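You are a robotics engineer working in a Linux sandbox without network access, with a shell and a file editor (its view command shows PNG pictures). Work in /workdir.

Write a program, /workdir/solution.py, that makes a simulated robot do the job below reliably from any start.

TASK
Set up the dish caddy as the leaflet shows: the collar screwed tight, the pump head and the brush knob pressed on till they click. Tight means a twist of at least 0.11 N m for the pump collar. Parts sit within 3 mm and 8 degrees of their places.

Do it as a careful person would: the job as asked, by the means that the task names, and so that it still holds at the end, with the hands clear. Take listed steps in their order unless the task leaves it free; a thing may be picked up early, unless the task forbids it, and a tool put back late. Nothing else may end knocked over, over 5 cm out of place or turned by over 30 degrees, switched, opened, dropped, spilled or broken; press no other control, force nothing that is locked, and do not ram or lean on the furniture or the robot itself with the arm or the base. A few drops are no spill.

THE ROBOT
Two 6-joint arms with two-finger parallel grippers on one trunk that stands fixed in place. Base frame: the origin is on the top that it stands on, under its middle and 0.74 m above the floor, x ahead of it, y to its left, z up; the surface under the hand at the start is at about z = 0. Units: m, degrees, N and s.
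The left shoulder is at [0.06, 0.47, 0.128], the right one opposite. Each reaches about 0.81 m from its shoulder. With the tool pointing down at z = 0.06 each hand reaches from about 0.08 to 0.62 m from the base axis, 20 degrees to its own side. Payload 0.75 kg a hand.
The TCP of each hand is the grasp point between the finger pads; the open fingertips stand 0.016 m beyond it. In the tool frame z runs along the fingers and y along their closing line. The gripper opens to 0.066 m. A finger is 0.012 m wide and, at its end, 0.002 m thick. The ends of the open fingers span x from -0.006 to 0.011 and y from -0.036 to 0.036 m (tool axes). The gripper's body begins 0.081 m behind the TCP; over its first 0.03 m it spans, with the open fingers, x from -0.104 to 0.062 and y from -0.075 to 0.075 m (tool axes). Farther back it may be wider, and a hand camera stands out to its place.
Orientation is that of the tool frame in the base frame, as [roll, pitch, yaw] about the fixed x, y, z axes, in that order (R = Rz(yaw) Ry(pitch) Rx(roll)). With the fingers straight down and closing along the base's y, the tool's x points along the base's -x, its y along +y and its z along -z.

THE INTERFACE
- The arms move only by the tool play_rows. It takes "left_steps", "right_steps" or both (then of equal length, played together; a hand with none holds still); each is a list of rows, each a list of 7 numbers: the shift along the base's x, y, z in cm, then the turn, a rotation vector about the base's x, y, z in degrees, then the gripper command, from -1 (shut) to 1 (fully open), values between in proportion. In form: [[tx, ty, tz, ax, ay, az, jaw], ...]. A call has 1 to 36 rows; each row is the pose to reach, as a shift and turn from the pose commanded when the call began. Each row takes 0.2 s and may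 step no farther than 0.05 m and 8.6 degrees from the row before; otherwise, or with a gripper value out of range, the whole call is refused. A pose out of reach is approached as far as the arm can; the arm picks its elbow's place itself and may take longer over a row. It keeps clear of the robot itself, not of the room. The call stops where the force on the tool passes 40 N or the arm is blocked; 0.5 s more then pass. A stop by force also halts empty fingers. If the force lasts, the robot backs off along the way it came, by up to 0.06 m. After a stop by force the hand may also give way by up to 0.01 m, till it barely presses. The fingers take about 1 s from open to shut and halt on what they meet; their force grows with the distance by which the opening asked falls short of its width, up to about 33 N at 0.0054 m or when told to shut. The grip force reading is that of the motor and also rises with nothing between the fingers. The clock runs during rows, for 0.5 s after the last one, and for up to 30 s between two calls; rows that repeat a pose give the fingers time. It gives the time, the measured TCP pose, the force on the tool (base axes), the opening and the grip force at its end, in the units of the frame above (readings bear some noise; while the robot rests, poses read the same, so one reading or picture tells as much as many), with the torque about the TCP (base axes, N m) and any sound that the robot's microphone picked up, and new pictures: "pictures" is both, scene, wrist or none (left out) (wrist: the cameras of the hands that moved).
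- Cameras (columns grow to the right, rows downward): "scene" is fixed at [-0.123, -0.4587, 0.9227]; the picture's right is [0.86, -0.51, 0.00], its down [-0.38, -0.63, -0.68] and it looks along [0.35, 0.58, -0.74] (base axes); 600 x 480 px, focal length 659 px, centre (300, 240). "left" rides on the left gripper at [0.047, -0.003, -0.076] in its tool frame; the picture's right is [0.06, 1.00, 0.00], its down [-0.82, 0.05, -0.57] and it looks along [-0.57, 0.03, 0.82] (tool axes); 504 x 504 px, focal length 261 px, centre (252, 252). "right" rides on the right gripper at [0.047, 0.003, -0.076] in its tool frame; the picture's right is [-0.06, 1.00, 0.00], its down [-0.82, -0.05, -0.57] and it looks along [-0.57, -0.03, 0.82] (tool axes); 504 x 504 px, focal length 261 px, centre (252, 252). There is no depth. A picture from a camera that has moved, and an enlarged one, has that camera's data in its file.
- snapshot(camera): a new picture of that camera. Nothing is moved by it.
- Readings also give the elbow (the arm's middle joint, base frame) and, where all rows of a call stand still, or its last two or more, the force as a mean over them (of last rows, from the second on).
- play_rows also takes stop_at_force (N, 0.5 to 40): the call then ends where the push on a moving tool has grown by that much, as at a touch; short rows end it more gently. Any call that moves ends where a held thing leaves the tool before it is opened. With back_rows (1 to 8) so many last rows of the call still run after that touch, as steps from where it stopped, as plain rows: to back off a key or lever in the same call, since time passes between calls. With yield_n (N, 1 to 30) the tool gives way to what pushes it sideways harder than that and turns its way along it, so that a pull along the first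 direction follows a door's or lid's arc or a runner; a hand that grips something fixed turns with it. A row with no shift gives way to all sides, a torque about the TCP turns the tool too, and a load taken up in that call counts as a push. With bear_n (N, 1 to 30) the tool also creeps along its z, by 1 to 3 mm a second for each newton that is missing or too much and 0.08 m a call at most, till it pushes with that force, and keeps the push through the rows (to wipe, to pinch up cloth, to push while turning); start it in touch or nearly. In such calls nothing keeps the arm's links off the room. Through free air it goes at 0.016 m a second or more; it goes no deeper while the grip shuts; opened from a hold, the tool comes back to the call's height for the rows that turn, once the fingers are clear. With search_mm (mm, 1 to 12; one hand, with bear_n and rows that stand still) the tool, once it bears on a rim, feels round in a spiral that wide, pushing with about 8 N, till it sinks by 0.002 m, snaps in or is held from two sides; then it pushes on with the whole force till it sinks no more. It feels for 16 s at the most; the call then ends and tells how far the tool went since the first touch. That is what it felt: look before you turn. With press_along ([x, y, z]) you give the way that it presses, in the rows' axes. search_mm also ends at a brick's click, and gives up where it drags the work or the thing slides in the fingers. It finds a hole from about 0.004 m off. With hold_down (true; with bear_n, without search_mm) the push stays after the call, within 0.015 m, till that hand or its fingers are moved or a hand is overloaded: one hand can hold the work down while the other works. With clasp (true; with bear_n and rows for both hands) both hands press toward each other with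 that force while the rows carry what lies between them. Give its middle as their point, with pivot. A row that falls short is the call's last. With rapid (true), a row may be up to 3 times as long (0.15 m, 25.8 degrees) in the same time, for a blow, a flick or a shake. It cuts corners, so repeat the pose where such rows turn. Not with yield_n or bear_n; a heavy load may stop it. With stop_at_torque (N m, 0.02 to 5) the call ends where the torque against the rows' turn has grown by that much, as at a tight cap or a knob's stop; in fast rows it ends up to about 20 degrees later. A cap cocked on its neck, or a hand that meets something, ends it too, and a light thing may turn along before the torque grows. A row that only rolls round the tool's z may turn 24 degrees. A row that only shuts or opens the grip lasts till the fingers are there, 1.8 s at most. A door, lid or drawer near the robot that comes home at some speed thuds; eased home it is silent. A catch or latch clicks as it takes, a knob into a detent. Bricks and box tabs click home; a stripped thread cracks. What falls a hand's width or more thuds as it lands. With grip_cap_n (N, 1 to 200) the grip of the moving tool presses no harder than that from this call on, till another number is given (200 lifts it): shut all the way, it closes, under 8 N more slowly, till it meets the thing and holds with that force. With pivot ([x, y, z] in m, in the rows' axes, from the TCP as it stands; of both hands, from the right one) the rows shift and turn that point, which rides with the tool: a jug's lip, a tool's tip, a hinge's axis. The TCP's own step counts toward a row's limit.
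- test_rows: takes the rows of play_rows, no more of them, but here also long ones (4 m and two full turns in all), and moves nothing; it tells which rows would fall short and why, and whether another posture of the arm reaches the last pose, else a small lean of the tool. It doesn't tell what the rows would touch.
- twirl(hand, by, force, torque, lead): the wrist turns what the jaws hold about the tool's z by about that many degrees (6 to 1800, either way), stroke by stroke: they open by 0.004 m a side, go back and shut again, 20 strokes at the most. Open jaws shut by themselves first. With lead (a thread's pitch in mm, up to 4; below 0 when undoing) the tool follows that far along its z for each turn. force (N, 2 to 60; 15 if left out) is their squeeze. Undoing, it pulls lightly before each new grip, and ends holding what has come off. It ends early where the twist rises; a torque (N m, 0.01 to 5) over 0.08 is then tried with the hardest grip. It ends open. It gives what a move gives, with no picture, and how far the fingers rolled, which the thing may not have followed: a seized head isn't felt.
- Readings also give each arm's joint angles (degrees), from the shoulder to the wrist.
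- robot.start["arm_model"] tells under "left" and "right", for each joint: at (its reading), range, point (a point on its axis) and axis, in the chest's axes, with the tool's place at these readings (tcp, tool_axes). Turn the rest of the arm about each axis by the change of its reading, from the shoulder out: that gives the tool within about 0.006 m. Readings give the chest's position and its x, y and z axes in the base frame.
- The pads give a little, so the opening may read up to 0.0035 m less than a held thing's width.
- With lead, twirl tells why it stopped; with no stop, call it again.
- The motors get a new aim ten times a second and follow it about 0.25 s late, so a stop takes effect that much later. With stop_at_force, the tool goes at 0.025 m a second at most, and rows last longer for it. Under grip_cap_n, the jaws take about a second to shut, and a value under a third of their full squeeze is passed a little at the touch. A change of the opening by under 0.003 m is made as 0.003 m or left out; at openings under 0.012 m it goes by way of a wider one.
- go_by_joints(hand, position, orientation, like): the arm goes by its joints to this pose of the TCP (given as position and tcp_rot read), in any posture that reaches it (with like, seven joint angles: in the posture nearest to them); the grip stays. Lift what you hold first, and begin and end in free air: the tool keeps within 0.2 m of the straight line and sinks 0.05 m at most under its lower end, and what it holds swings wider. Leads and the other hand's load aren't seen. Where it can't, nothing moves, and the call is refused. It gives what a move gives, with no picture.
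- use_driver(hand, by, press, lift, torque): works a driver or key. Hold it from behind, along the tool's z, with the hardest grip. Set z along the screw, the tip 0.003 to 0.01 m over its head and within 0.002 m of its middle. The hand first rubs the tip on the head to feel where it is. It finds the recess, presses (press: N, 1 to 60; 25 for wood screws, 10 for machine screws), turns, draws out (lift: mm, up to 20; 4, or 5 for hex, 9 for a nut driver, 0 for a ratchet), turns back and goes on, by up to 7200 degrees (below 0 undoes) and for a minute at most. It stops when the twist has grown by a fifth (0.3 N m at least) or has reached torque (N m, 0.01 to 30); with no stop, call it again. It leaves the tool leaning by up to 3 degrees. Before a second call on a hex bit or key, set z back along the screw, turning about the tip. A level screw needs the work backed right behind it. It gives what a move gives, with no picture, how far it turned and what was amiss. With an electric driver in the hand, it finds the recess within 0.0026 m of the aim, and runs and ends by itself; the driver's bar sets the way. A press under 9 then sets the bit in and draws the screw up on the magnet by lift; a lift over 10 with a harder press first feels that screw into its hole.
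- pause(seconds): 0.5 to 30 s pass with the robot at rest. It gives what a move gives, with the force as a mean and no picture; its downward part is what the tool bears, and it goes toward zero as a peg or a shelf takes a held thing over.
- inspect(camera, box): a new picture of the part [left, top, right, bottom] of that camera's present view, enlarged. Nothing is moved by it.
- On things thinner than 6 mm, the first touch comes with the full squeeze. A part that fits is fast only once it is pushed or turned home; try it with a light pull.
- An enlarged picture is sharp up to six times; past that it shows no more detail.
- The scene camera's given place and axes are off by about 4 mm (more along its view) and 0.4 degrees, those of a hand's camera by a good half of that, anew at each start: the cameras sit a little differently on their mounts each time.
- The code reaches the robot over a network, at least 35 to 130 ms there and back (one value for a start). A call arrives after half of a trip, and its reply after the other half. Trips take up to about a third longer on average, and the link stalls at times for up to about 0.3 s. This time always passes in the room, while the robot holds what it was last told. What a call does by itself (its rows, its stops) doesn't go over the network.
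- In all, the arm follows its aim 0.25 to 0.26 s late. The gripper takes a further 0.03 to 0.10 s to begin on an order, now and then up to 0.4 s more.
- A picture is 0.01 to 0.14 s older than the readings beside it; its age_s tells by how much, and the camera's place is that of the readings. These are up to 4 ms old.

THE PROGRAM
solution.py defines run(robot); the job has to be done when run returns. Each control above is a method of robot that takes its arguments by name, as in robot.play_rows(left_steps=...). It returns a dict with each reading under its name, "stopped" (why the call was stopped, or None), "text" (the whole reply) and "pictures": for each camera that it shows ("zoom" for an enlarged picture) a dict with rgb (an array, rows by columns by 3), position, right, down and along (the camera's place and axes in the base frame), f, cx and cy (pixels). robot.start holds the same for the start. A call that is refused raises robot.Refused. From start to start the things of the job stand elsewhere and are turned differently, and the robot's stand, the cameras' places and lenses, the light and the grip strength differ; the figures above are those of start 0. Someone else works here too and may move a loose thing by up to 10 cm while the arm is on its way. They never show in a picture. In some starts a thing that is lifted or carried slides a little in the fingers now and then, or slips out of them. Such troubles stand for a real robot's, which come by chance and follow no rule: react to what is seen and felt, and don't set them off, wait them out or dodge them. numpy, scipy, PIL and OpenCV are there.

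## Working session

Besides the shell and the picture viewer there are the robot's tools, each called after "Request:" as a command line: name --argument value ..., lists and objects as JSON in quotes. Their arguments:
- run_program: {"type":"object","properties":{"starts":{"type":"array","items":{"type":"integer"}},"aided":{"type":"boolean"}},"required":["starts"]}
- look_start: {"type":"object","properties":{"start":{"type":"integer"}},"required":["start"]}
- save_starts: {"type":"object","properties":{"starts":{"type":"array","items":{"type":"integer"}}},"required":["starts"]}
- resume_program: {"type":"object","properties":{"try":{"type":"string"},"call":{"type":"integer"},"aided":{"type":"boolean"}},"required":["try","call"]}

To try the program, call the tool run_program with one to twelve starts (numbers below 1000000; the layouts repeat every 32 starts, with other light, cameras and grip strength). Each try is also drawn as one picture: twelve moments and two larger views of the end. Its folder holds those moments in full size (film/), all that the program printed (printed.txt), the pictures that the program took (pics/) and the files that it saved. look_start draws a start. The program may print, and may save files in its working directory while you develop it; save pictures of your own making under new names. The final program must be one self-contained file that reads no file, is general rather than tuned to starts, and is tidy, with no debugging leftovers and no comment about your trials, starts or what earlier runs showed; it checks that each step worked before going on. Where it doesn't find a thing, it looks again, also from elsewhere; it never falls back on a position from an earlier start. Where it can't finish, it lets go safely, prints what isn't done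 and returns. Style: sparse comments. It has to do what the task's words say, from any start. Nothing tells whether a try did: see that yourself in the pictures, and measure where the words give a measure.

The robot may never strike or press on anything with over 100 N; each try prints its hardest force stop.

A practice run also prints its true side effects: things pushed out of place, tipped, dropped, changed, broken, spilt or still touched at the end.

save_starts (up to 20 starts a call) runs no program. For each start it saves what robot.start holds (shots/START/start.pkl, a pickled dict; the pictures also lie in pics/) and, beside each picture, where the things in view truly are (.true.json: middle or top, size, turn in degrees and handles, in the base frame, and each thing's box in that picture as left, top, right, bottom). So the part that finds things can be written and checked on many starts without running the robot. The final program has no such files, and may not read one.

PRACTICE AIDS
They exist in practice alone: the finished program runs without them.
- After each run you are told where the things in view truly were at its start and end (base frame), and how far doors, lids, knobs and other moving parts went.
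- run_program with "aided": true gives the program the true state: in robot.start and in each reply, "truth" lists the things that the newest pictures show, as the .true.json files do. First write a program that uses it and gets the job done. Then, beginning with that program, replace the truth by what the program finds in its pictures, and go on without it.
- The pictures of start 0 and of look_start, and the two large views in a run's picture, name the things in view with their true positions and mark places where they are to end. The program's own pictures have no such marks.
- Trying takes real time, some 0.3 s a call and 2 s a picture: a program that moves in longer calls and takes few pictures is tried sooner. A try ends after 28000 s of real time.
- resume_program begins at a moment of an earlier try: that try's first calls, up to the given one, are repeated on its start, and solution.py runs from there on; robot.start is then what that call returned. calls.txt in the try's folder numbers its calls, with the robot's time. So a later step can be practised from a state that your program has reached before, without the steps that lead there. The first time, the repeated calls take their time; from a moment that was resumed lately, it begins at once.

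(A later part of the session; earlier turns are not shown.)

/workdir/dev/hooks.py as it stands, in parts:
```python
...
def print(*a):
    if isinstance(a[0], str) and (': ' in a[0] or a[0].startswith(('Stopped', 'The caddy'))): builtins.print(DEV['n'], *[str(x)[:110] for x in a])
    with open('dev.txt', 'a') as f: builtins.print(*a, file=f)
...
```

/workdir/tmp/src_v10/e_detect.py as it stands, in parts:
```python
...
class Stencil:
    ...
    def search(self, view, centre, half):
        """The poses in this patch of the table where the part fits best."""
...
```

```bash
cd /workdir && cat dev/crop.py; ls runs/044_start333/pics | grep png | tr '\n' ' ' | sed 's/_left.png//g'; echo; cat src/g_scene.py
```

```text
"""crop.py RUN name n...: overlay cropped round a thing"""
import sys;sys.path.insert(0,'/workdir/dev')
from draw import *
run,name=sys.argv[1:3];L=pickle.load(open(f'/workdir/runs/{run}/log.pkl','rb'));ims=[]
for n in map(int,sys.argv[3:]):
    lk=min(L['looks'],key=lambda l:abs(l['n']-n));v,th=view_of(run,L,lk);t=th[name]
    p=v.pixels(apply(t.world(),t.shape.skin));c=(p.min(0)+p.max(0))/2;h=int(np.ptp(p,axis=0).max()*.65)+5
    im=cv2.getRectSubPix(overlay(v,th,4),(8*h,8*h),tuple(map(float,c*4)));im=cv2.resize(im,(480,480),interpolation=cv2.INTER_AREA)
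    cv2.putText(im,str(lk['n']),(5,30),0,1,(0,0,255),2);ims.append(im)
mont(ims,'/workdir/tmp/m.png',min(len(ims),3),1)
000 000_right.png 000_scene.png 004 005 007 009 012 014 017 019 022 026 031 034 042 047 053 061 066 069 077 081 086 092 107 111 114 122 126 132 138 144 148 152 181 205 226 230 238 242 247 252 260 263 270 274 280 285 289 293 299 302 306 313 317 321 324 332 335 340 342 348 350 355 361 364 369 374 381 385 387 394 398 403 410 412 414 417 420 422 425 427 430 434 436 438 442 444 446 449 452 454 458 460 463 466 468 470 474 476 478 482 484 487 490 492 494 498 500 502 506 508 510 514 516 518 521 523 525 530 532 534 537 539 541 545 547 549 
from f_plan import *  #dev


# ------------------------------------------------------------------- scene

WORK_AREA = (0.24, 0.2), (0.3, 0.4)
SURVEY = ((-10, 0.16, 0.3, -10), (-20, 0.19, 0.36, 0), (-40, 0.16, 0.3, -10),
          (-60, 0.39, 0.3, -10), (-60, 0.43, 0.3, 10), (-80, 0.35, 0.3, -10))
SECOND_SURVEY = ((-75, 0.3, 0.22, 0, 90), (-70, 0.45, 0.2, 10, -90), (-55, 0.47, 0.2, 20, 90),
                 (-45, 0.4, 0.22, 0, 150), (-25, 0.33, 0.22, 0, -120), (0, 0.28, 0.22, 0, 100))
HAND_PLAY = spread(0.8, 0.8, 0.2, 0.2)
ON_TABLE = spread(2, 0.3, 0.05, 2)
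ON_SEAT = spread(0.3, 0.15, 0.4, 0.4)
LOOSE = spread(1.5, 1.5, 1.5, 1.5)
IN_HAND = np.array([0.3 * MM, 0.3 * MM, 0.1 * MM, 0.4 * DEG, DEG, 1.5 * DEG])
SLIDING = IN_HAND * (10, 2, 25, 2, 4, 1.5)
DOUBTFUL, CONVINCING, CERTAIN = 0.3, 0.45, 0.68
STRETCHED = 21 * DEG


def best_first(ranked, good):
    """Fallen poses show fewer edges and fit easily, so a good mark of a standing part goes before them."""
    return sorted(ranked, key=lambda entry: -entry[0] - (entry[0] > good and not entry[1].part.better))


def find_leaflet(views, side):
    """A leaflet shows as a long step from the table's grey up to white."""
    cell, span = 0.002, 210
    cells = grid((0.5, 0.25 * side), (0.1, 0.32), cell, 0.0)
    rises, counts = 0.0, 0.5
    for view in views:
        pixels = view.pixels(cells)
        seen = view.shows(pixels) & (np.linalg.norm(cells - view.camera.world()[:3, 3], axis=2) < view.range)
        light, both = view.colours(pixels)[..., 2], seen[:, 4:] & seen[:, :-4]
        rises = rises + np.clip(light[:, 4:] - light[:, :-4], -0.1, 0.35) * (light[:, :-4] > -0.6) * both
        counts = counts + both
    score = ndimage.uniform_filter1d(rises / counts, span, axis=0)[span // 2:-span // 2]
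    row = score.max(axis=1).argmax()
    column = np.argmax(score[row] > 0.7 * score[row].max())
    return [leaflet_fixture(*cells[row + span // 2, column + 3, :2])] if score.max() > 0.03 else []


class Scene:
    """Where the things are, as far as the pictures have shown."""

    def __init__(self, robot):
        self.left, self.right = self.arms = Arm(robot, "left"), Arm(robot, "right")
        self.margin, self.leaflets, self.things = 12, [], {}
        self.body = robot_fixtures(self.arms, self.margin)
        self.robot = robot  #dev

    def obstacles(self, *but):
        things = [thing for thing in self.things.values() if not set(but) & set(thing.chain())]
        return self.body + self.leaflets + things

    def cut_margin(self):
        """Plan closer to the robot's body; its own guard still keeps the arms off it."""
        self.margin = max(self.margin - 5, 0)
        self.body = robot_fixtures(self.arms, self.margin)

    def picture(self, arm):
        arm.play([arm.aim], pictures="wrist")
        return View(arm.reply["pictures"][arm.side], Frame(arm.mount, arm.hand), arm.width)

    def go(self, arm, target, floor=0.15):
        if arm.elbow < STRETCHED and not arm.held and arm.hand.world()[2, 3] > 0.14:
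            arm.fold()
        stations = route(arm, target, self.obstacles(arm.held), floor)
        arm.hand.T = np.eye(4)
        arm.travel(*stations)

    def view_from(self, arm, target):
        self.go(arm, target, 0.17)
        return self.picture(arm)

    def views_round(self, arm, thing, height=0.17):
        poses = []
        for roll in (-100, 0, 100):
            with contextlib.suppress(Trouble):
                poses.append(self.overhead(arm, thing.world()[:3, 3], height, roll))
        return [self.view_from(arm, T) for T in poses]

    def station(self, arm, bearing, radius, height, lean, roll=0):
        """A tool pose by its bearing from the shoulder; the right arm's is mirrored."""
        above = pose(arm.shoulder * (1, 1, 0), yaw=bearing * DEG * np.sign(arm.shoulder[1]))
        return above @ pose((radius, 0, height), turn((0, -lean * DEG, 0))) @ DOWN @ pose(yaw=roll * DEG)

    def overhead(self, arm, point, height, roll):
        """A pose over the point, or as near to that as reach and the obstacles allow."""
        x, y = point[:2] - arm.shoulder[:2]
        for inward in np.arange(0, 0.2, 0.02):
            T = self.station(arm, np.arctan2(y, x) / DEG * np.sign(arm.shoulder[1]), np.hypot(x, y) - inward,
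                             height, 150 * inward, roll)
            q, gap = arm.joints(T), clearance(T[None], OPEN, self.obstacles(arm.held), arm.held)[0]
            if arm.allows(q) and q[2] > 1.5 * STRETCHED and gap > 0.025:
                return T
        raise Trouble("no place to look from")

    def plumb(self, arm, thing):
        """A pose with the camera straight over a thing, so that heights don't shift what it shows there."""
        for height in (0.155, 0.185, 0.215):
            eye = thing.world()[:3, 3] + (0, 0, thing.shape.height + height)
            poses = np.array([pose(eye, turn((0, 0, yaw * DEG)) @ turn((0, lean * DEG, 0))) @ DOWN
                              @ pose(-arm.mount[:3, 3]) for yaw in range(0, 360, 15) for lean in (14, 24)])
            cost = posture_costs(arm, [(poses, OPEN)], self.obstacles())
            if np.isfinite(cost.min()):
                return poses[np.argmin(cost + np.nan_to_num(np.abs(arm.joints(poses) - arm.q).max(axis=1)) / 2)]
        return self.overhead(arm, thing.world()[:3, 3], 0.22, 0)

    def park(self, arm):
        if not arm.parked:
            self.go(arm, self.station(arm, 0, 0.27, 0.3, 0), 0.27)
            arm.parked = True

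    def measure_mount(self, arm):
        pictures = []
        for opening in (0.012, 0.035, OPEN):
            arm.grip(opening, pictures="wrist")
            pictures.append((arm.reply["pictures"][arm.side], arm.width))
        arm.mount = find_mount(pictures, inv(arm.links(arm.q)[-1]) @ placement(pictures[-1][0]))

    def candidates(self, part, views, centre, half):
        """Supposed places of a part with their marks, the best first."""
        found, known = [], self.things.get(part.name)
        riders = [thing for thing in self.things.values() if known in thing.chain()[1:]]
        others = [thing for thing in self.things.values() if known not in thing.chain()]
        for view in views:
            for T in stencil_of(part).search(view, centre, half):
                thing = Thing(part, T)
                load = [Thing(rider.part, inv(known.world()) @ rider.world(), thing) for rider in riders]
                mark, seen = judge(view, thing, others + load)
                found.append((mark * min(1.0, 0.25 + seen), thing, view))
        return sorted(found, key=lambda entry: -entry[0])

    def sightings(self, view, things):
        found = []
        for thing in things:
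            edges = visible_edges(view, thing, self.things.values())
            edges = edges[~view.dazzled(view.pixels(apply(thing.world(), edges[:, :3])))]
            if len(edges) > 8:
                found.append((view, thing, edges))
        return found

    def anchor(self, view, thing):
        """Set a view's hand so that the thing shows where it is known to be."""
        hand, fits = view.camera.parent, [(0.5, np.eye(4), None)]
        for mark, seen, _ in self.candidates(thing.part, [view], thing.T[:2, 3], (0.06, 0.06)):
            spin = wrap(yaw_of(seen.T) - yaw_of(thing.T), 2 * np.pi / (thing.part.symmetry or 360))
            if mark > 0.2 and abs(spin) < 20 * DEG:
                shown = seen.T @ pose(yaw=yaw_of(thing.T) + spin - yaw_of(seen.T))
                hand.T = inv(hand.parent.world()) @ thing.T @ inv(shown) @ hand.parent.world()
                matches = refine(self.sightings(view, [thing]), {hand: (hand.T, spread(10, 10, 3, 3))}, (6, 4, 3, 2))
                fits += [(mark_of([match]), hand.T, match) for match in matches if len(match.weight) > 60]
        _, hand.T, match = max(fits, key=lambda fit: fit[0])
        return match

    def priors(self, arm, views, things):
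        priors = {arm: (np.zeros(18), arm.ERROR_SPREAD)}
        priors.update({view.camera.parent: (np.eye(4), HAND_PLAY / 2) for view in views})
        priors.update({thing: (levelled(thing.T), spread(30, 0.01, 0.01, 10)) for thing in things})
        return priors

    def reconcile(self, arm, matches, free):
        for scale in (30, 1.5):
            solve(matches, self.priors(arm, [match.view for match in matches], free), scale)

    def gauge(self, arm, views, thing, free=()):
        """Calibrate the arm on a thing, leaving out the views that disagree with the rest."""
        matches = []
        for match in filter(None, (self.anchor(view, thing) for view in views)):
            matches.append(match)
            self.reconcile(arm, matches, free)
        while len(matches) > 2:
            marks = [mark_of([match]) for match in matches]
            if min(marks) > 0.75 * np.median(marks):
                break
            matches.pop(np.argmin(marks)).view.camera.parent.T = np.eye(4)
            self.reconcile(arm, matches, free)
        dev_note("gauged", len(matches), "of", len(views), [round(100 * mark_of([match])) for match in matches])  #dev
        if len(matches) < 2:
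            arm.error = np.zeros(18)
            raise Trouble(f"the {thing.name} doesn't show well enough")

    def survey(self, stations):
        arm, self.things = self.left, {}
        self.park(self.right)
        self.go(arm, self.station(arm, *SURVEY[0]), 0.27)
        self.measure_mount(arm)
        views = [self.view_from(arm, self.station(arm, *place)) for place in stations]
        found = self.candidates(PARTS["caddy"], views, *WORK_AREA)
        if not found:
            raise Trouble("the caddy isn't in sight")
        _, caddy, first = found[0]
        caddy.T, self.things["caddy"] = levelled(caddy.T), caddy
        views.sort(key=lambda view: view is not first)
        views += [self.view_from(arm, self.overhead(arm, caddy.T[:3, 3], height, roll))
                  for height, roll in ((0.22, -120), (0.19, 100))]
        self.gauge(arm, views, caddy, [caddy])
        self.identify([part for part in PARTS.values() if part.name not in ("caddy", "pump")], views, *WORK_AREA)
        standing = [thing for thing in self.things.values() if not thing.parent]
        sightings = [entry for view in views for entry in self.sightings(view, standing)]
        refine(sightings, self.priors(arm, views, standing), (5, 4, 3, 2, 2))
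        self.recentre(arm, [view.camera.parent.parent.q for view in views])
        self.leaflets = find_leaflet(views, 1) + find_leaflet(views, -1)

    def recentre(self, arm, postures):
        """Pictures don't fix the scene as a whole, so lay it where the arm's readings need the least correction."""
        read = np.array([arm.links(q)[-1][:2, 3] for q in postures])
        fitted = np.array([arm.tool(q)[:2, 3] for q in postures])
        spin = np.angle(np.vdot(*((points - points.mean(axis=0)) @ (1, 1j) for points in (fitted, read))))
        T = pose((*read.mean(axis=0), 0), yaw=spin) @ pose((*-fitted.mean(axis=0), 0))
        arm.error = np.r_[arm.error[:6], untwist(T @ twist(arm.error[6:12])), arm.error[12:]]
        for thing in self.standing():
            thing.T = T @ thing.T

    def identify(self, parts, views, centre, half):
        """Give each part the place that most views agree on, and no place to two things."""
        ranked, wanted = [], {part.name for part in parts}
        for part in parts:
            for mark, thing, _ in self.candidates(part, views, centre, half)[:5]:
                marks = [(mark, 1.0)] + [self.opinion(view, thing) for view in views if
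                                         np.linalg.norm(view.camera.world()[:3, 3] - thing.T[:3, 3]) < view.range]
                marks, seen = np.array(marks).T
                ranked.append(((mark + marks @ seen / seen.sum()) / 2, thing))
                dev_note("  maybe", part.name, part.poses.index(part) if part in part.poses else 0, round(100 * ranked[-1][0]), thing.T[:2, 3] / MM) if len(wanted) == 1 else 0  #dev
        for mark, thing in best_first(ranked, CONVINCING + 0.05):
            taken = any(other.shape.distance(apply(inv(other.world()), thing.T[:3, 3] + (0, 0, 0.01))) < 0.012
                        for other in self.standing(wanted) + self.leaflets)
            if thing.name in wanted and not taken and mark > DOUBTFUL:
                wanted.remove(thing.name)
                self.enter(thing)
                dev_note("found", thing.name, round(100 * mark), thing.T[:2, 3] / MM)  #dev
        return not wanted

    def standing(self, but=()):
        return [thing for thing in self.things.values() if not thing.parent and thing.name not in but]

    def enter(self, found):
        thing = self.things.setdefault(found.name, found)
        thing.part = found.part
        thing.attach(None)
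        period = 2 * np.pi / (thing.part.symmetry or 360)
        thing.T = levelled(found.T) @ pose(yaw=period * round((yaw_of(thing.T) - yaw_of(found.T)) / period))
        if thing.name == "holder" and "pump" not in self.things:
            self.things["pump"] = Thing(PARTS["pump"], IN_HOLDER, thing)

    def opinion(self, view, thing):
        trial, known = Thing(thing.part, thing.T), self.things.get(thing.name)
        others = [other for other in self.things.values() if known not in other.chain()]
        mark, seen = judge(view, trial, others)
        if thing.name in ("holder", "brush") and "pump" not in self.things:
            pump, shown = judge(view, Thing(PARTS["pump"], trial.T @ IN_HOLDER), [trial])
            if shown:
                mark += (pump - 0.3) * (0.6 if thing.name == "holder" else -0.6)
        return mark, seen

    def find(self, name):
        """Look for a thing round its last place, then all over the table."""
        arm, views, parts = self.left, [], PARTS[name].poses
        if name in self.things:
            views = self.views_round(arm, self.things[name], 0.19 + 0.1 * bool(arm.held))
            if self.identify(parts, views, self.things[name].world()[:2, 3], (0.13, 0.13)):
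                return
        for stations in (SURVEY, SECOND_SURVEY):
            views += [self.view_from(arm, self.station(arm, *place)) for place in stations]
            if self.identify(parts, views, *WORK_AREA):
                return
        raise Trouble(f"the {name} isn't in sight")

    def agreement(self, views, thing):
        """Fit a supposed thing to all the views at once; returns its mark."""
        others = [other for other in self.things.values() if other.name != thing.name]
        priors = {thing: (levelled(thing.T), ON_TABLE)}
        for view in views:
            view.camera.parent.T = np.eye(4)
            priors[view.camera.parent] = np.eye(4), HAND_PLAY / 2
        sightings = [(view, thing, visible_edges(view, thing, others)) for view in views]
        return mark_of(refine([entry for entry in sightings if len(entry[2]) > 8], priors, (6, 4, 3, 2)))

    def tell_pose(self, thing):
        """Look at a part from three sides to tell how it lies."""
        views = self.views_round(self.left, thing)
        found = [found for part in thing.part.poses
                 for _, found, _ in self.candidates(part, views, thing.T[:2, 3], (0.04, 0.04))[:6]]
        ranked = [(self.agreement(views, each), each) for each in found]
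        dev_note("poses", *[f"{each.part.poses.index(each.part)}:{mark:.2f}" for mark, each in sorted(ranked, key=lambda e: -e[0])[:8]])  #dev
        if ranked:
            self.enter(best_first(ranked, CONVINCING + 0.15)[0][1])

    def belief(self, thing):
        """The pose that a thing is expected in, and how far it may be from that."""
        if thing.home is not None:
            return thing.home, ON_SEAT if isinstance(thing.parent, Thing) else IN_HAND
        if thing.parent or tilt_of(thing.T) > 3 * DEG:
            return thing.T, LOOSE
        return levelled(thing.T), ON_TABLE

    def look(self, arm):
        """Take a picture and fit the hand and the things in it; returns the view and the things' marks."""
        view = self.picture(arm)
        if arm.has_lost_hold():
            raise Trouble(f"the {arm.held.name} slipped out")
        if arm.held:
            arm.held.squeeze(arm.width)
        return view, self.fit(arm, view)

    def fit(self, arm, view):
        near = [thing for thing in self.things.values()
                if np.linalg.norm(thing.world()[:2, 3] - arm.hand.world()[:2, 3]) < 0.18]
        sightings = self.sightings(view, near)
        before = {thing: thing.T for _, thing, _ in sightings}
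        priors = {arm.hand: (np.eye(4), HAND_PLAY), **{thing: self.belief(thing) for thing in before}}
        refine(sightings, priors, (8, 6, 4, 3))
        marks = {match.frame: mark_of([match]) for match in refine(self.sightings(view, before), priors, (2, 2))}
        for thing, T in before.items():
            if marks.get(thing, 0) < DOUBTFUL:
                thing.T = T
        dev_look(self, arm, view, marks)  #dev
        return marks

    def refit(self, view, thing, starts, freedom=2 * LOOSE):
        """Fit a thing and its riders from each of these poses in its parent; keep the best and return its mark."""
        thing.T, tried = starts[0], []
        sightings = self.sightings(view, [other for other in self.things.values() if thing in other.chain()])
        if not sightings:
            return 0.0
        for T in starts:
            thing.T = T
            mark = mark_of(refine(sightings, {thing: (T, freedom)}, (6, 4, 2)))
            tried.append((mark - 0.05 * bool(tried), thing.T))
        mark, T = max(tried, key=lambda entry: entry[0])
        thing.T = T if mark > DOUBTFUL else starts[0]
        return mark
```

```bash
cd /workdir && python3 - <<'EOF'
import cv2, numpy as np
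ns=[355,361,364,369,374,381,385,387,394,398,403,410]
ims=[]
for n in ns:
    im=cv2.imread(f'runs/044_start333/pics/{n:03d}_left.png'); im=cv2.resize(im,(400,400),interpolation=cv2.INTER_AREA)
    cv2.putText(im,str(n),(5,30),0,1,(0,0,255),2); ims.append(im)
cv2.imwrite('tmp/m.png',np.vstack([np.hstack(ims[i:i+4]) for i in range(0,12,4)]))
EOF
```

```text
(no output)
```

View /workdir/tmp/m.png

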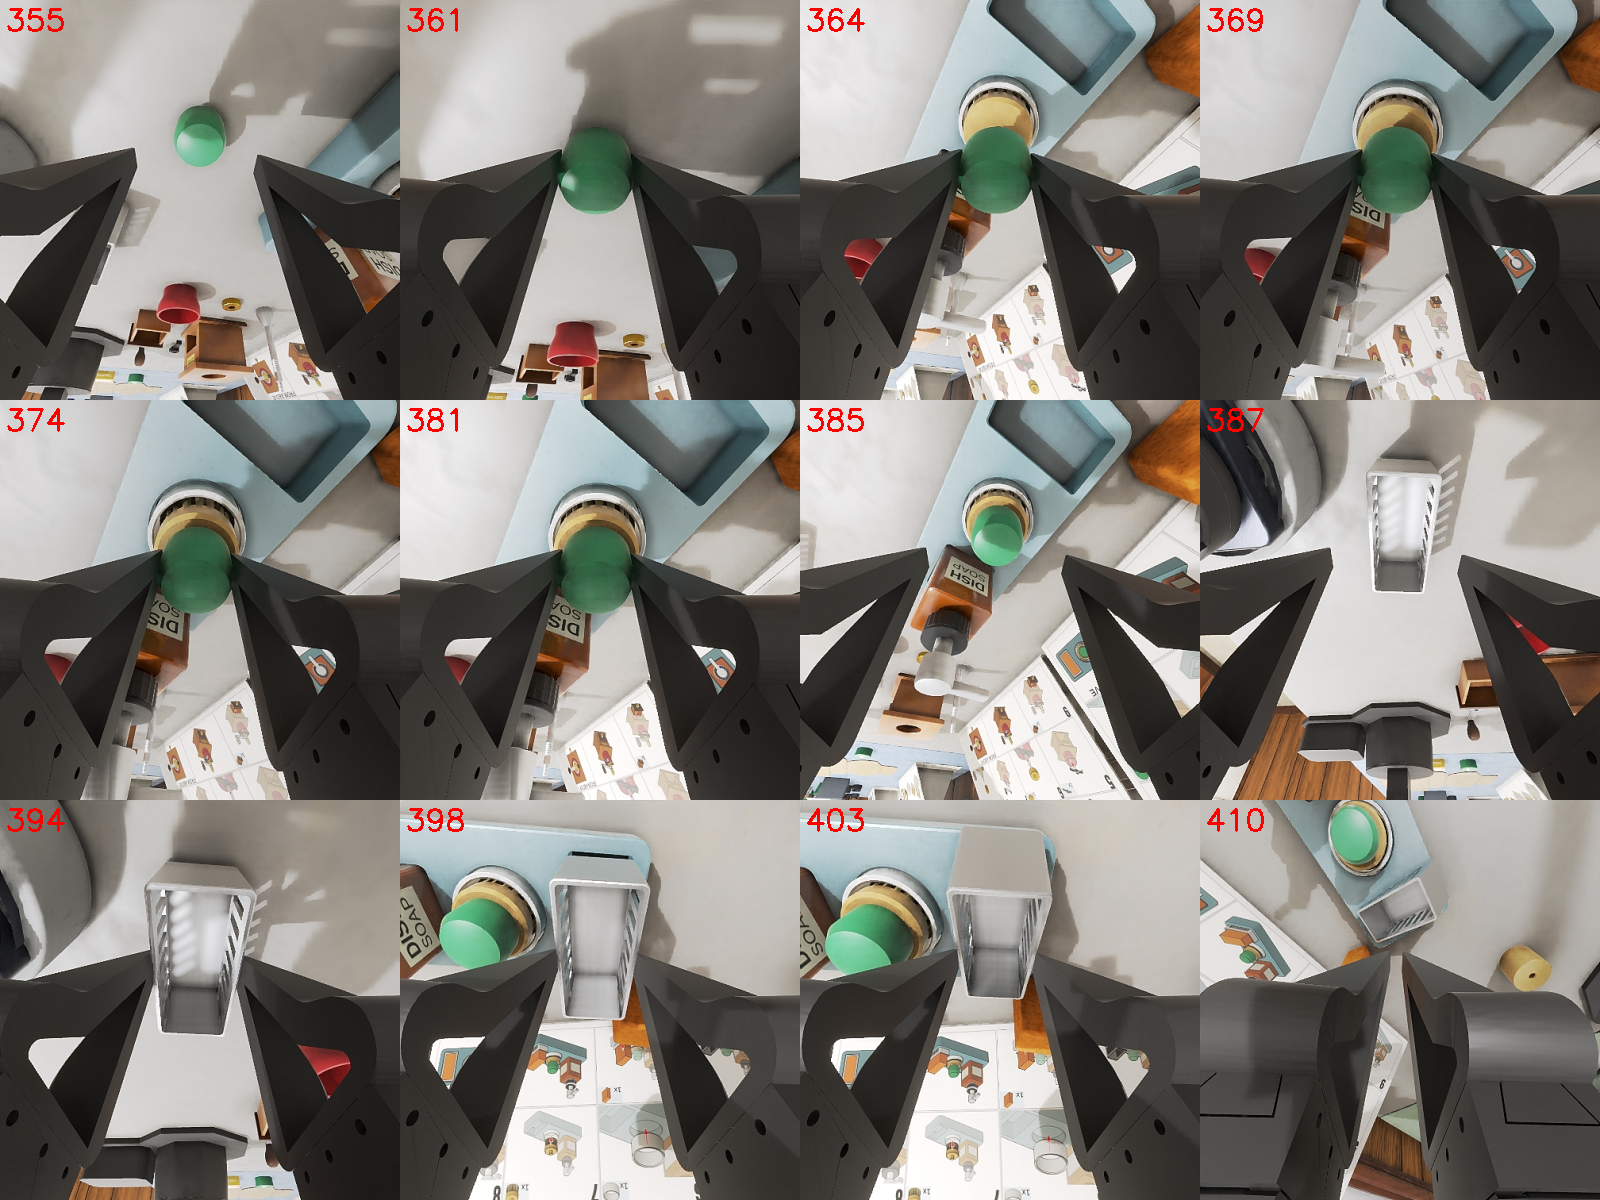

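```bash
cd /workdir && grep -H -E "left the tool|slipped|slid in" runs/*/printed.txt | grep -v "^runs/0[01]" | cut -c1-150; echo; python3 - <<'EOF'
import glob,re,numpy as np
for f in sorted(glob.glob('runs/0[2-4]*/dev.txt')):
    cur=None
    for line in open(f):
        m=re.search(r'plan (\w+)',line)
        if m: cur=m.group(1)
        if ' slide ' in line:
            v=re.search(r'\[(.*)\]',line)
            if v:
                a=np.array(v.group(1).replace(',',' ').split(),float)
                if np.abs(a[:3]).max()>2.5 or np.abs(a[3:]).max()>6: print(f[5:-8],cur,line.strip()[:100])
EOF
```

```text
runs/023_start117/printed.txt:257 brush: stopped in row 10 (left hand): the held thing left the tool; the commanded pose is now the measured one
runs/025_start151/printed.txt:314 basket: stopped in row 8 (left hand): the held thing left the tool; the commanded pose is now the measured one
runs/026_start1/printed.txt:brush t147z22 c39 v1 [97 it has been moved] v2 [106 the grip missed it] v2 [118 the grip missed it] t146z22 | bottle t90z2
runs/027_start2/printed.txt:basket t90z38 c38 v1> t0z23 | bottle t90z25 c87 v1> t0z52 | knob t0z14 c134 v0 t0z14 | cup t0z13 c154 v2>> t180z13 | baske
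runs/028_start13/printed.txt:brush t89z22 c36 v1> t0z23 | basket t90z19 c109 v1 [133 it has been moved] v2 [145 the basket slipped out] v1 [168 it has
runs/029_start13/printed.txt:basket t0z23 c39 t0z23 | brush stopped in row 4 (left hand): the held thing left the tool; the commanded pose is now the 
runs/030_start168/printed.txt:272 brush: stopped in row 7 (left hand): the held thing left the tool; the commanded pose is now the measured one
runs/035_start204/printed.txt:308 basket: stopped in row 11 (left hand): the held thing left the tool; the commanded pose is now the measured on
runs/035_start204/printed.txt:688 sponge: it has slid in the fingers
runs/036_start234/printed.txt:325 knob: it has slid in the fingers
runs/037_start259/printed.txt:basket: stopped in row 7 (left hand): the held thing left the tool; the commanded pose is now the measured one
runs/041_start287/printed.txt:basket: it has slid in the fingers
runs/044_start333/printed.txt:basket: stopped in row 3 (left hand): the held thing left the tool; the commanded pose is now the measured one
runs/044_start338/printed.txt:basket: stopped in row 15 (left hand): the held thing left the tool; the commanded pose is now the measured one

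023_start117 pump 82 slide 34 80 [-0.1 -0.   3.8  0.2  2.4 -0.1]
023_start121 basket 338 slide 56 74 [-0.3 -0.5  2.8 -0.  -0.   0.1]
023_start121 sponge 371 slide 54 70 [ 0.3  0.2 -2.6 -0.4 -0.7 -0.4]
023_start130 sponge 353 slide 73 86 [ 0.9 -0.2  3.2 -0.1  0.1  0.2]
025_start131 collar 96 slide 61 79 [-1.   0.1  1.  -0.  -7.3 -0.1]
025_start132 basket 336 slide 32 81 [-0.5  0.1  8.9 -0.   3.7 -0.3]
025_start148 bottle 35 slide 43 60 [-0.1  0.   4.4  0.   0.  -2.9]
025_start148 collar 99 slide 53 63 [-0.6  0.1 -0.1 -0.  -9.1 -0.1]
025_start155 sponge 347 slide 62 84 [ 0.3 -0.3 -2.9  0.4 -0.7  0.9]
025_start156 bottle 36 slide 39 58 [ 0.   0.   4.1  0.   0.6 -0.3]
025_start156 basket 325 slide 49 79 [-0.3 -0.5  3.4 -0.3  0.5  0.1]
025_start156 sponge 350 slide 53 80 [ 1.2 -0.3  5.3  0.2 -0.1  0.6]
025_start156 sponge 362 slide 54 84 [-0.5 -0.  -3.1 -0.  -0.3 -0. ]
027_start106 knob 162 slide 31 57 [ 2.2  0.1 -5.4 -0.2 -8.1 -1.1]
027_start106 cup 287 slide 40 72 [-1.7 -0.1 -0.6  0.   9.   0.1]
027_start2 basket 68 slide 68 81 [ 3.   0.3 -0.5  0.9  1.3 -0.4]
027_start2 basket 347 slide 30 67 [ -4.7   0.1  -4.7   0.1 -10.1  -0. ]
027_start2 basket 365 slide 14 60 [-2.9  0.1 -3.3 -0.3 -1.7  0.2]
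028_start110 knob 228 slide 59 75 [ 1.2 -0.1 -0.5 -0.1  7.8 -0.2]
028_start9 pump 190 slide 60 71 [-2.8 -0.1 -3.7  0.   4.7 -0.1]
029_start106 basket 104 slide 24 39 [ 0.6 -0.3 -3.3 -0.6  0.6 -0.2]
029_start106 brush 164 slide 8 46 [-1.5  0.1  9.5  0.  -7.5 -0.1]
029_start106 brush 187 slide 45 79 [-9.9  0.1 -3.1 -0.2  3.8  1.5]
029_start110 basket 359 slide 32 59 [ -4.8   0.1  -4.9   0.1 -10.5  -0.1]
029_start2 brush 117 slide 63 84 [-10.3  -0.   -3.2   0.    3.8  -0.3]
029_start2 basket 210 slide 50 66 [ 0.4 -0.1 -4.3 -0.4  1.   0.8]
030_start160 cup 236 slide 32 69 [-1.1  0.1  7.9 -0.2  2.3  0.5]
030_start160 basket 367 slide 47 78 [-0.2 -0.4  3.2 -1.   0.8  0.1]
030_start162 sponge 366 slide 59 73 [ 0.9  0.3  3.5 -0.2 -0.5 -0.6]
030_start165 basket 317 slide 52 64 [ 0.5 -0.6  4.7 -0.8 -0.   0.2]
030_start165 sponge 356 slide 45 83 [ 0.3  0.1 -3.8 -0.6 -1.2 -0.6]
030_start170 basket 340 slide 44 76 [-1.  -0.5  3.5 -0.2 -3.8 -0.7]
032_start172 knob 323 slide 34 83 [ 0.5 -0.  -1.2  0.4  8.  -0.7]
032_start180 collar 109 slide 34 64 [-0.1  0.2 -1.1  0.  -6.8  0. ]
035_start192 sponge 395 slide 52 76 [-0.6  0.1 -2.9 -0.1  0.3 -0.3]
035_start201 sponge 361 slide 58 83 [ 0.2  0.3 -2.6  0.1 -0.7 -0.4]
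035_start204 bottle 35 slide 23 69 [-0.2 -0.2 13.9 -0.2  1.6 -0.5]
035_start204 sponge 640 slide 44 60 [-2.4  0.6 -9.3 -0.3  1.7 -1.3]
035_start204 sponge 688 slide 59 77 [-0.9  0.4 -4.6 -0.4 -0.5 -0.7]
035_start205 pump 113 slide 48 69 [-0.2 -0.   2.9  0.3  8.5 -0.3]
035_start205 basket 326 slide 24 45 [ -0.3   0.1  -3.8  -0.  -10.7   0.2]
035_start205 sponge 379 slide 11 49 [ -2.1  -0.3  -6.8  -0.  -16.6  -0.6]
035_start205 sponge 406 slide 10 55 [ 4.2 -0.4 -5.2 -0.5 -2.5  0.9]
035_start205 sponge 449 slide 3 50 [  5.6  -0.5   5.   -0.2 -10.3   1.2]
035_start206 head 199 slide 42 58 [ -2.5  -0.2   4.6  -0.2 -18.    0.3]
035_start212 collar 95 slide 55 68 [ -0.6   0.    0.3  -0.1 -10.2  -0.2]
035_start219 basket 359 slide 44 65 [ 1.   0.1 -0.1 -0.2 -6.3 -1.4]
035_start220 bottle 37 slide 50 67 [ 0.1  0.   3.4 -0.   0.1 -0.1]
035_start220 basket 341 slide 43 65 [-0.5 -0.6  4.9 -0.4  0.6 -0.2]
036_start225 bottle 36 slide 25 57 [-0.4  0.3  7.  -0.5  1.9  0.3]
036_start225 basket 336 slide 45 77 [-0.5 -0.7  6.  -0.   1.7 -0.4]
036_start227 bottle 36 slide 44 68 [-0.1  0.1  4.9 -0.3 -0.  -1.1]
036_start234 bottle 38 slide 36 63 [-0.2  0.   7.6 -0.2  0.5 -2.4]
036_start234 knob 312 slide 60 69 [ 1.7 -0.2 -3.   0.  -4.7 -0.4]
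036_start234 knob 324 slide 43 59 [ 6.9  0.1 -6.3  0.6  6.6  0.9]
036_start234 knob 329 slide 29 63 [-8.2  0.5  8.3 -0.6 -2.8 -1. ]
036_start236 basket 329 slide 53 87 [-0.3 -0.7  4.8 -0.9  0.8  0.1]
042_start297 pump 90 slide 57 69 [-2.4  0.   5.7  0.4  7.3  0.3]
042_start297 basket 389 slide 36 81 [-0.2 -0.2  8.   0.3 -6.3  1.3]
042_start310 basket 369 slide 54 79 [-0.4 -0.8  3.9 -0.4  0.2 -0. ]
```

```bash
cd /workdir && cat src/b_arm.py
```

```text
from a_geometry import *  #dev


# --------------------------------------------------------------------- arm

OPEN = 0.066
DOWN = pose(rotation=np.diag([-1.0, 1, -1]))


class Trouble(Exception):
    """A step went wrong in a way that a fresh attempt may mend."""


class Arm:
    """An arm's kinematics, their calibration, and moves that allow for joint friction."""

    AXES = np.eye(3)[[2, 1, 1, 2, 1, 2]]
    LINKS = np.array([[0, 0, 0], [0.06, 0, 0.3], [0, 0, 0.3], [0, 0, 0], [0, 0, 0], [0, 0, 0.2]])
    LOW = np.array([-170, -95, 22, -80, 12, -168]) * DEG
    HIGH = np.array([170, 67, 170, 80, 122, 168]) * DEG
    FRICTION = np.array([0.16, 1.0, 0.42, 0.12, 0.19, 0.17]) * DEG
    BREAKAWAY = np.array([0.06, 0.1, 0.13, 0.1, 0.08, 0.08]) * DEG
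    ERROR_SPREAD = np.r_[np.full(6, 2 * DEG), spread(6, 3, 0.2, 0.2), spread(0.5, 0.7, 0.3, 0.3)]

    def __init__(self, robot, side):
        self.robot, self.side = robot, side
        self.shoulder = np.add(robot.start["arm_model"][side]["point"][1], robot.start["chest position"])
        self.error = np.zeros(18)
        self.sag = np.zeros(6)
        self.opening = OPEN
        self.held = self.mount = self.hold = None
        self.clicked = self.parked = False
        self.hand = Frame(np.eye(4))
        self.read(robot.start)
        self.aim = self.q

    def links(self, q):
        frames = [pose(self.shoulder)]
        for axis, link, angle in zip(self.AXES, self.LINKS, q):
            R = turn(axis * angle)
            frames.append(frames[-1] @ pose(R @ link, R))
        return frames

    def nominal_joints(self, T, beyond=np.nan):
        """Joint angles for one pose or an array of poses; beyond the arm's length, the elbow gets that angle."""
        upper, bend = np.hypot(*self.LINKS[1, ::2]), np.arctan2(*self.LINKS[1, ::2])
        fore = self.LINKS[2, 2]
        x, y, z = np.moveaxis(T[..., :3, 3] - self.LINKS[5, 2] * T[..., :3, 2] - self.shoulder, -1, 0)
        cos = (x * x + y * y + z * z - upper ** 2 - fore ** 2) / (2 * upper * fore)
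        elbow = np.where(np.abs(cos) < 1, np.arccos(np.clip(cos, -1, 1)), beyond)
        waist = np.arctan2(y, x)
        lift = np.arctan2(np.hypot(x, y), z) - np.arctan2(fore * np.sin(elbow), upper + fore * cos)
        angles = np.nan_to_num(np.stack([waist, lift + elbow], axis=-1))
        M = np.swapaxes(Rotation.from_euler("ZY", angles).as_matrix(), -1, -2) @ T[..., :3, :3]
        return np.stack([waist, lift - bend, elbow + bend, np.arctan2(M[..., 1, 2], M[..., 0, 2]),
                         np.arccos(np.clip(M[..., 2, 2], -1, 1)),
                         np.arctan2(M[..., 2, 1], -M[..., 2, 0])], axis=-1)

    def tool(self, q):
        return twist(self.error[6:12]) @ self.links(q + self.error[:6])[-1] @ twist(self.error[12:])

    def joints(self, T):
        T = inv(twist(self.error[6:12])) @ T @ inv(twist(self.error[12:]))
        return self.nominal_joints(T) - self.error[:6]

    def allows(self, q):
        return np.all((q > self.LOW) & (q < self.HIGH), axis=-1)

    def sensitivity(self, q):
        """How each calibration error moves the tool, in the tool's frame."""
        frames = self.links(q + self.error[:6])
        base = inv(frames[-1])
        hinges = [(base @ frame, axis) for frame, axis in zip(frames, self.AXES)]
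        hinges += [(base, axis) for axis in np.eye(3)]
        turns = np.array([np.r_[np.cross(T[:3, 3], T[:3, :3] @ a), T[:3, :3] @ a] for T, a in hinges]).T
        return np.c_[turns[:, :6], np.r_[base[:3, :3], np.zeros((3, 3))], turns[:, 6:], np.eye(6)]

    def deviation(self, mean):
        return self.error - mean

    def correct(self, step):
        self.error = self.error + step

    def read(self, reply):
        self.reply = reply
        rotation = Rotation.from_euler("xyz", reply[self.side + "_tcp_rot"], degrees=True).as_matrix()
        self.q = self.nominal_joints(pose(reply[self.side + "_position"], rotation), beyond=0.0)
        self.width, self.elbow = reply[self.side + "_gripper_width"], reply[self.side + "_joint angles"][3] * DEG
        self.push, self.torque = reply[self.side + "_force"][2], reply[self.side + "_torque"][2]
        self.clicked |= any(sound in str(reply.get("heard")) for sound in ("snap", "click"))
        self.hand = Frame(self.hand.T, Posture(self, self.q))
        if self.held:
            self.held.parent = self.hand

    def call(self, control, aim, **arguments):
        self.parked = False
        try:
            self.read(control(**arguments))
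        except self.robot.Refused as refusal:
            raise Trouble(str(refusal)) from None
        self.aim = self.q if self.reply["stopped"] else aim
        if self.reply["stopped"]:
            raise Trouble(self.reply["stopped"])
        if any("out of reach" in key for key in self.reply):
            self.aim = self.q + self.sag
            raise Trouble("the arm falls short")

    def fold(self):
        """Leave a stretched posture by the joints, where rows might bend the elbow the wrong way."""
        like, q = list(self.reply[self.side + "_joint angles"]), self.q.copy()
        like[1:6:2] = -8, 84, 104
        q[[1, 2, 4]] = np.array(like[1:6:2]) * DEG
        T = self.links(q)[-1]
        self.call(self.robot.go_by_joints, q, hand=self.side, position=T[:3, 3].tolist(), like=like,
                  orientation=Rotation.from_matrix(T[:3, :3]).as_euler("xyz", degrees=True).tolist())

    def play(self, aims, **options):
        """Send these joint aims as rows."""
        for first in range(0, len(aims), 36):
            start, rows = self.links(self.aim)[-1], []
            for aim in aims[first:first + 36]:
                T = self.links(aim)[-1]
                rows.append([*(T[:3, 3] - start[:3, 3]) * 100, *rotvec_of(T[:3, :3] @ start[:3, :3].T) / DEG,
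                             2 * self.opening / OPEN - 1])
            self.call(self.robot.play_rows, aim, **{self.side + "_steps": np.round(rows, 4).tolist()}, **options)

    def follow(self, path, **options):
        """Lead each joint along the path by as much as its friction holds it back."""
        behind, aims = self.q, []
        for q in path:
            behind = np.clip(behind, q - self.BREAKAWAY, q + self.BREAKAWAY)
            aims.append(q + self.sag + self.FRICTION * (q - behind) / self.BREAKAWAY)
        self.play(self.spaced(aims + aims[-1:]), **options)

    def spaced(self, aims):
        rows, last = [], self.aim
        for aim in aims:
            n = int(self.length(last, aim) / 0.04) + 1
            rows += [last + (aim - last) * (k + 1) / n for k in range(n)]
            last = aim
        return rows

    def length(self, a, b):
        step = untwist(inv(self.links(a)[-1]) @ self.links(b)[-1])
        return max(np.linalg.norm(step[:3]), 0.3 * np.linalg.norm(step[3:]), 0.3 * np.abs(a - b).max())

    def travel(self, *stations, pace=0.025):
        """Go through free air along straight lines in joint space."""
        corners = np.array([self.q, *stations])
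        ends = np.cumsum([0] + [self.length(a, b) + 1e-9 for a, b in zip(corners, corners[1:])])
        along = eased(int(ends[-1] / pace + np.sqrt(ends[-1] / pace) * 2) + 1) * ends[-1]
        self.free_move([np.array([np.interp(s, ends, joint) for joint in corners.T]) for s in along])

    def free_move(self, path):
        far = self.length(self.q, path[-1]) > 0.06
        self.follow(path)
        self.sag = np.clip(self.sag + (path[-1] - self.q) * (0.7 if far else 0.3), -3 * DEG, 3 * DEG)

    def line(self, target, pace, partly=False):
        """Joints along the straight way to a pose; partly, as far as the arm reaches."""
        start = self.hand.world()
        shift, rotation = target[:3, 3] - start[:3, 3], rotvec_of(target[:3, :3] @ start[:3, :3].T)
        size = max(np.linalg.norm(shift), 0.3 * np.linalg.norm(rotation))
        poses = [pose(start[:3, 3] + shift * t, turn(rotation * t) @ start[:3, :3])
                 for t in eased(int(1.5 * size / pace) + 2)]
        path = self.joints(np.array(poses) @ inv(self.hand.T))
        slack = np.maximum(np.maximum(self.LOW - self.q, self.q - self.HIGH), 0) + 2 * DEG
        fine = np.all((path > self.LOW - slack) & (path < self.HIGH + slack), axis=1)
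        if not (partly or fine.all()):
            raise Trouble("out of reach")
        return list(path[np.minimum.accumulate(fine)]) or [self.q]

    def miss(self, target, point=(0, 0, 0)):
        """How far a point of the tool is from where the target pose would have it."""
        point = np.array(point, float)
        return apply(self.hand.world(), point) - apply(target, point)

    def move(self, target, within, point=(0, 0, 0), tries=7):
        """Go straight to a pose, and correct until the point is within that distance."""
        for _ in range(tries):
            self.free_move(self.line(target, 0.015))
            if np.linalg.norm(self.miss(target, point) * (1, 1, 0.4)) < within:
                break

    def retreat(self, target):
        self.free_move(self.line(target, 0.015, partly=True))

    def touch_down(self):
        """Sink until something bears what the hand holds."""
        here = self.hand.world()
        for height in np.arange(here[2, 3], 0, -0.004):
            self.follow(self.line(up(here, height - here[2, 3]), 0.006, partly=True))
            if self.hand.world()[2, 3] > height + 0.005:
                break

    def grip(self, opening, **options):
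        self.opening = min(opening, OPEN)
        self.play([self.aim] * 2, **options)

    def relax(self):
        """Take the lead off the joints, so that they stay put while the fingers move."""
        self.follow([self.q])

    def has_lost_hold(self):
        return self.held is not None and self.width < self.hold.width - self.hold.give - MM


def eased(n):
    return (1 - np.cos(np.arange(1, n + 1) / n * np.pi)) / 2
```

```bash
cd /workdir && python3 - <<'EOF'
import glob,re,numpy as np,collections
rests=collections.defaultdict(list); grips=collections.defaultdict(list); n=0
for f in sorted(glob.glob('runs/0[2-4]*/dev.txt')):
    if f[5:8] not in ('023','025','030','032','035','036','042'): continue
    n+=1;cur=None
    for line in open(f):
        m=re.search(r'plan (\w+)',line)
        if m: cur=m.group(1)
        m=re.search(r'rests at (\S+) (\S+)',line)
        if m: rests[cur].append(float(m.group(1)))
        m=re.search(r'gripped (\S+) (\S+)',line)
        if m: grips[cur].append((float(m.group(1)),float(m.group(2))))
print(n)
for k,v in rests.items(): print(k,len(v),np.percentile(v,[0,5,25,50,75,95,100]).round(1),'grip',np.percentile(grips[k],[5,50,95],axis=0).T.round(1).tolist())
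EOF
grep -n -i -A14 "def basket\|\"basket\"" src/d_parts.py | head -60; grep -n "PAD" src/*.py | head; cat runs/044_start333/pics/398_left.json; sed -n '/plan basket/,/plan sponge/p' runs/036_start236/dev.txt | cut -c1-170
```

```text
68
bottle 68 [-1.7 -1.3 -0.6 -0.4 -0.2  0.2  0.6] grip [[48.8, 49.0, 49.0], [24.0, 30.9, 33.3]]
pump 68 [-1.8 -1.2 -0.7 -0.4 -0.1  1.2  1.9] grip [[10.5, 10.7, 10.9], [21.0, 23.1, 26.6]]
collar 69 [-1.3 -0.9 -0.5 -0.2 -0.1  0.5  0.9] grip [[31.5, 31.7, 32.0], [21.9, 22.9, 26.4]]
head 72 [-0.8 -0.3  0.2  1.2  3.8  6.2 10.2] grip [[20.6, 20.8, 21.1], [24.0, 30.6, 33.3]]
cup 69 [-1.8 -0.9 -0.2  0.   0.2  0.5 14.5] grip [[52.4, 53.0, 53.2], [12.4, 13.8, 16.2]]
brush 68 [-1.2 -0.7 -0.5 -0.2 -0.1  0.4  0.8] grip [[37.3, 42.6, 42.9], [16.4, 18.4, 19.6]]
knob 82 [-1.8 -0.2  0.3  0.6  1.   7.1  8.4] grip [[32.5, 32.8, 33.0], [24.0, 30.6, 33.2]]
basket 75 [-3.1 -0.9 -0.4 -0.1  0.4  1.1  6.5] grip [[37.2, 37.4, 37.5], [12.3, 13.4, 16.1]]
sponge 73 [-9.8 -3.7 -0.8 -0.4  0.   1.7 21.6] grip [[18.2, 19.0, 20.2], [3.6, 4.4, 5.7]]
35:    "basket": Shape(Loft(ring(1.5, 3, 18.9, 37.9, 0.5), ring(45.9, 3, 18.9, 37.9)), well(0, 3, 45.9, 1, 16.9, 35.9)),
36-    "sponge": sponge_shape(27.6),
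37-}
38-
39-
40-def bored(name, radius, depth):
41-    bore = Loft(ring(-5, radius, edge=0), ring(0, radius, edge=1.5), ring(depth, radius, edge=0), hole=True)
42-    return Shape(*SHAPES[name].lofts, bore, step=1.5)
43-
44-
45-UNDERSIDES = {
46-    **SHAPES, "collar": bored("collar", 13, 13), "knob": bored("knob", 6, 11),
47-    "brush": Shape(Loft(ring(0, 21, edge=0.3), ring(23.5, 20, edge=0), sides=0.5), *SHAPES["brush"].lofts[1:]),
48:    "basket": Shape(SHAPES["basket"].lofts[0], well(0, 8, 45.9, 1, 16.9, 35.9)),
49-}
50-
51-
52-class Part:
53-    """What a part looks like from above.
54-
55-    face is the height of its top outline in mm, tint its red-green and green-blue
56-    chroma, shade its log brightness against the table with the spread of that, and
57-    symmetry how many times it repeats in a full turn (0 for a round one).
58-    """
59-
60-    def __init__(self, name, face, tint, shade, symmetry):
61-        self.name, self.shape, self.face = name, SHAPES[name], face * MM
62-        self.tint, self.shade, self.symmetry = np.array(tint), shade, symmetry
--
98:    Part("basket", 45.9, (-0.004, -0.013), (-0.15, 0.6), 2),
99-    Part("sponge", 69.6, (0.183, 0.2), (-0.18, 0.35), 2),
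100-)}
101-
102-PARTS["bottle"].fall(90, 0, (0, 0, 50), 50, 48)
103-PARTS["pump"].poses.clear()  # it stands only in its holder
104-PARTS["pump"].fall(84, 0, (0, 0, 101), 12, 10)
105-PARTS["collar"].fall(90, 0, (0, 0, 8), 32.5, 18).fall(90, 0, (0, 0, 8), 32.5, 15.7, 0)
106-PARTS["cup"].fall(90, 0, (0, 0, 13), 54, 30).fall(90, 0, (0, 0, 13), 54, 24.3, 0)
107-PARTS["brush"].fall(89, 0, (0, 0, 29), 44, 25, tint=(0.028, 0.08)).fall(58, 0, (0, 0, 29), 44, 30)
108-PARTS["knob"].fall(90, 0, (0, 0, 11), 34, 19).fall(90, 0, (0, 0, 11), 34, 24.2, 0)
109:PARTS["basket"].fall(90, 90, (0, 0, 30), 38, 75).fall(90, 90, (15, 0, 23), 46, 37.8)
110:PARTS["basket"].poses[1].fall(90, 0, (0, 0, 30), 38, 44.4, 2)
111-
112-IN_HOLDER = pose((0, 0, 8 * MM))
113-
114-
115-class Thing(Frame):
116-    """A part at its place; home is the pose that a seat or a hand holds it in."""
117-
118-    def __init__(self, part, T, parent=None):
119-        super().__init__(T, parent)
120-        self.name, self.part, self.shape = part.name, part, part.shape
121-        self.home, self.dropped = T if parent else None, False
122-
123-    def attach(self, parent):
124-        super().attach(parent)
src/f_plan.py:12:PAD = np.array([2.0, 0, 11.5]) * MM
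src/f_plan.py:88:def grasp_pose(tip, yaw, lean, pad=PAD):
src/h_job.py:76:    return np.array([pose(PAD + (down * drop + (x, 0, 0)) * MM, turn((0, swing * DEG, 0))) @ pose(-PAD)
src/h_job.py:242:        thing.grip(pose((0, -self.grip_offset(thing, plan), 0)) @ thing.T, PAD)
src/h_job.py:265:        return apply(thing.T, apply(plan.grasp, PAD))[1]
src/h_job.py:272:            thing.grip(on_seat(thing.home, T), PAD)
src/h_job.py:303:        thing.grip(T, PAD)
src/h_job.py:308:        dev_note("slide", round(100 * (fits[0][0] - doubt)), round(100 * mark), untwist(inv(pose(PAD)) @ thing.T @ inv(was) @ pose(PAD)) / spread(1, 1, 1, 1))  #dev
src/h_job.py:412:        thing, gripped = arm.held, apply(inv(arm.held.home), PAD)
src/h_job.py:484:        T = pose(place - (0, 0, sink)) @ grasp_pose(-0.003, 0, 0, PAD * (0, 1, 1))
{"position": [0.2554, 0.1739, 0.1811], "right": [0.0674, 0.9976, -0.0135], "down": [0.762, -0.0428, 0.6463], "along": [0.6441, -0.0539, -0.763], "f": 261.0, "cx": 252.0, "cy": 252.0, "age_s": 0.034}317 plan basket [  1.  90. 270.   0.]
319 look sponge:0.70 basket:0.75 [-0.4  0.   0.   0.2  0.3  0. ] 
325 gripped 37.4 15.6
326 look sponge:0.75 basket:0.76 [-0.3  0.1  0.5  0.1 -0.1 -0. ] 
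326 in hand [-0.2  0.3 -0.  -0.5  0.1  0.2]
329 look caddy:0.80 cup:0.74 brush:0.85 knob:0.74 basket:0.50 [-0.1  0.   0.4 -0.1  0.  -0. ] held err [-0.3  0.1  5.2] tilt 1.2/1
329 slide 53 87 [-0.3 -0.7  4.8 -0.9  0.8  0.1]
332 look caddy:0.75 cup:0.67 brush:0.87 knob:0.69 basket:0.88 [-0.1 -0.   0.1 -0.1  0.  -0. ] held err [-0.8 -0.7 -0. ] tilt 0.1/0
332 offer 32.0 [-0.1 -0.5 -0. ]
333 down 27.0 [0.2 1.3 1.1] [ 1.  -1.2  5.9]
334 down 24.0 [ 0.8 -0.9  2.8] [ 1.3 -0.2  4.7]
335 down 21.0 [-0.6 -0.   0.1] [-0.1 -1.2  3.5]
336 down 11.0 [-0.1  0.4  0.9] [ 1.8 -2.3  4.4]
337 down 1.0 [-0.1  0.2 -0.4] [ 3.1 -1.2  5.2]
338 down -2.0 [-0.3  0.1  2.1] [ 4.6 -4.1 12.7]
339 look caddy:0.70 cup:0.66 brush:0.88 knob:0.24 basket:0.86 [ 0.   0.1  0.  -0.  -0.   0. ] held err [-0.4 -0.1  0.3] tilt 0.3/0
339 slide 85 93 [-0.  0.  0. -0.  0. -0.]
339 rests at 0.1 0.3
341 opened 52.4 aside -0.7
343 look caddy:0.71 cup:0.66 brush:0.90 knob:0.75 basket:0.85 [-0.  -0.1 -0.1 -0.1 -0.  -0. ] 
343 sits? basket 85 84 0 [ 0.1  0.   0.1 -0.1 -0.1  0.1]
343 misfit basket 0 
343 relay? inf 2.4 right [160.   0.]
355 gauged 3 of 3 [92, 86, 93]
355 plan sponge [  0.3 270.   90.    0. ]
```

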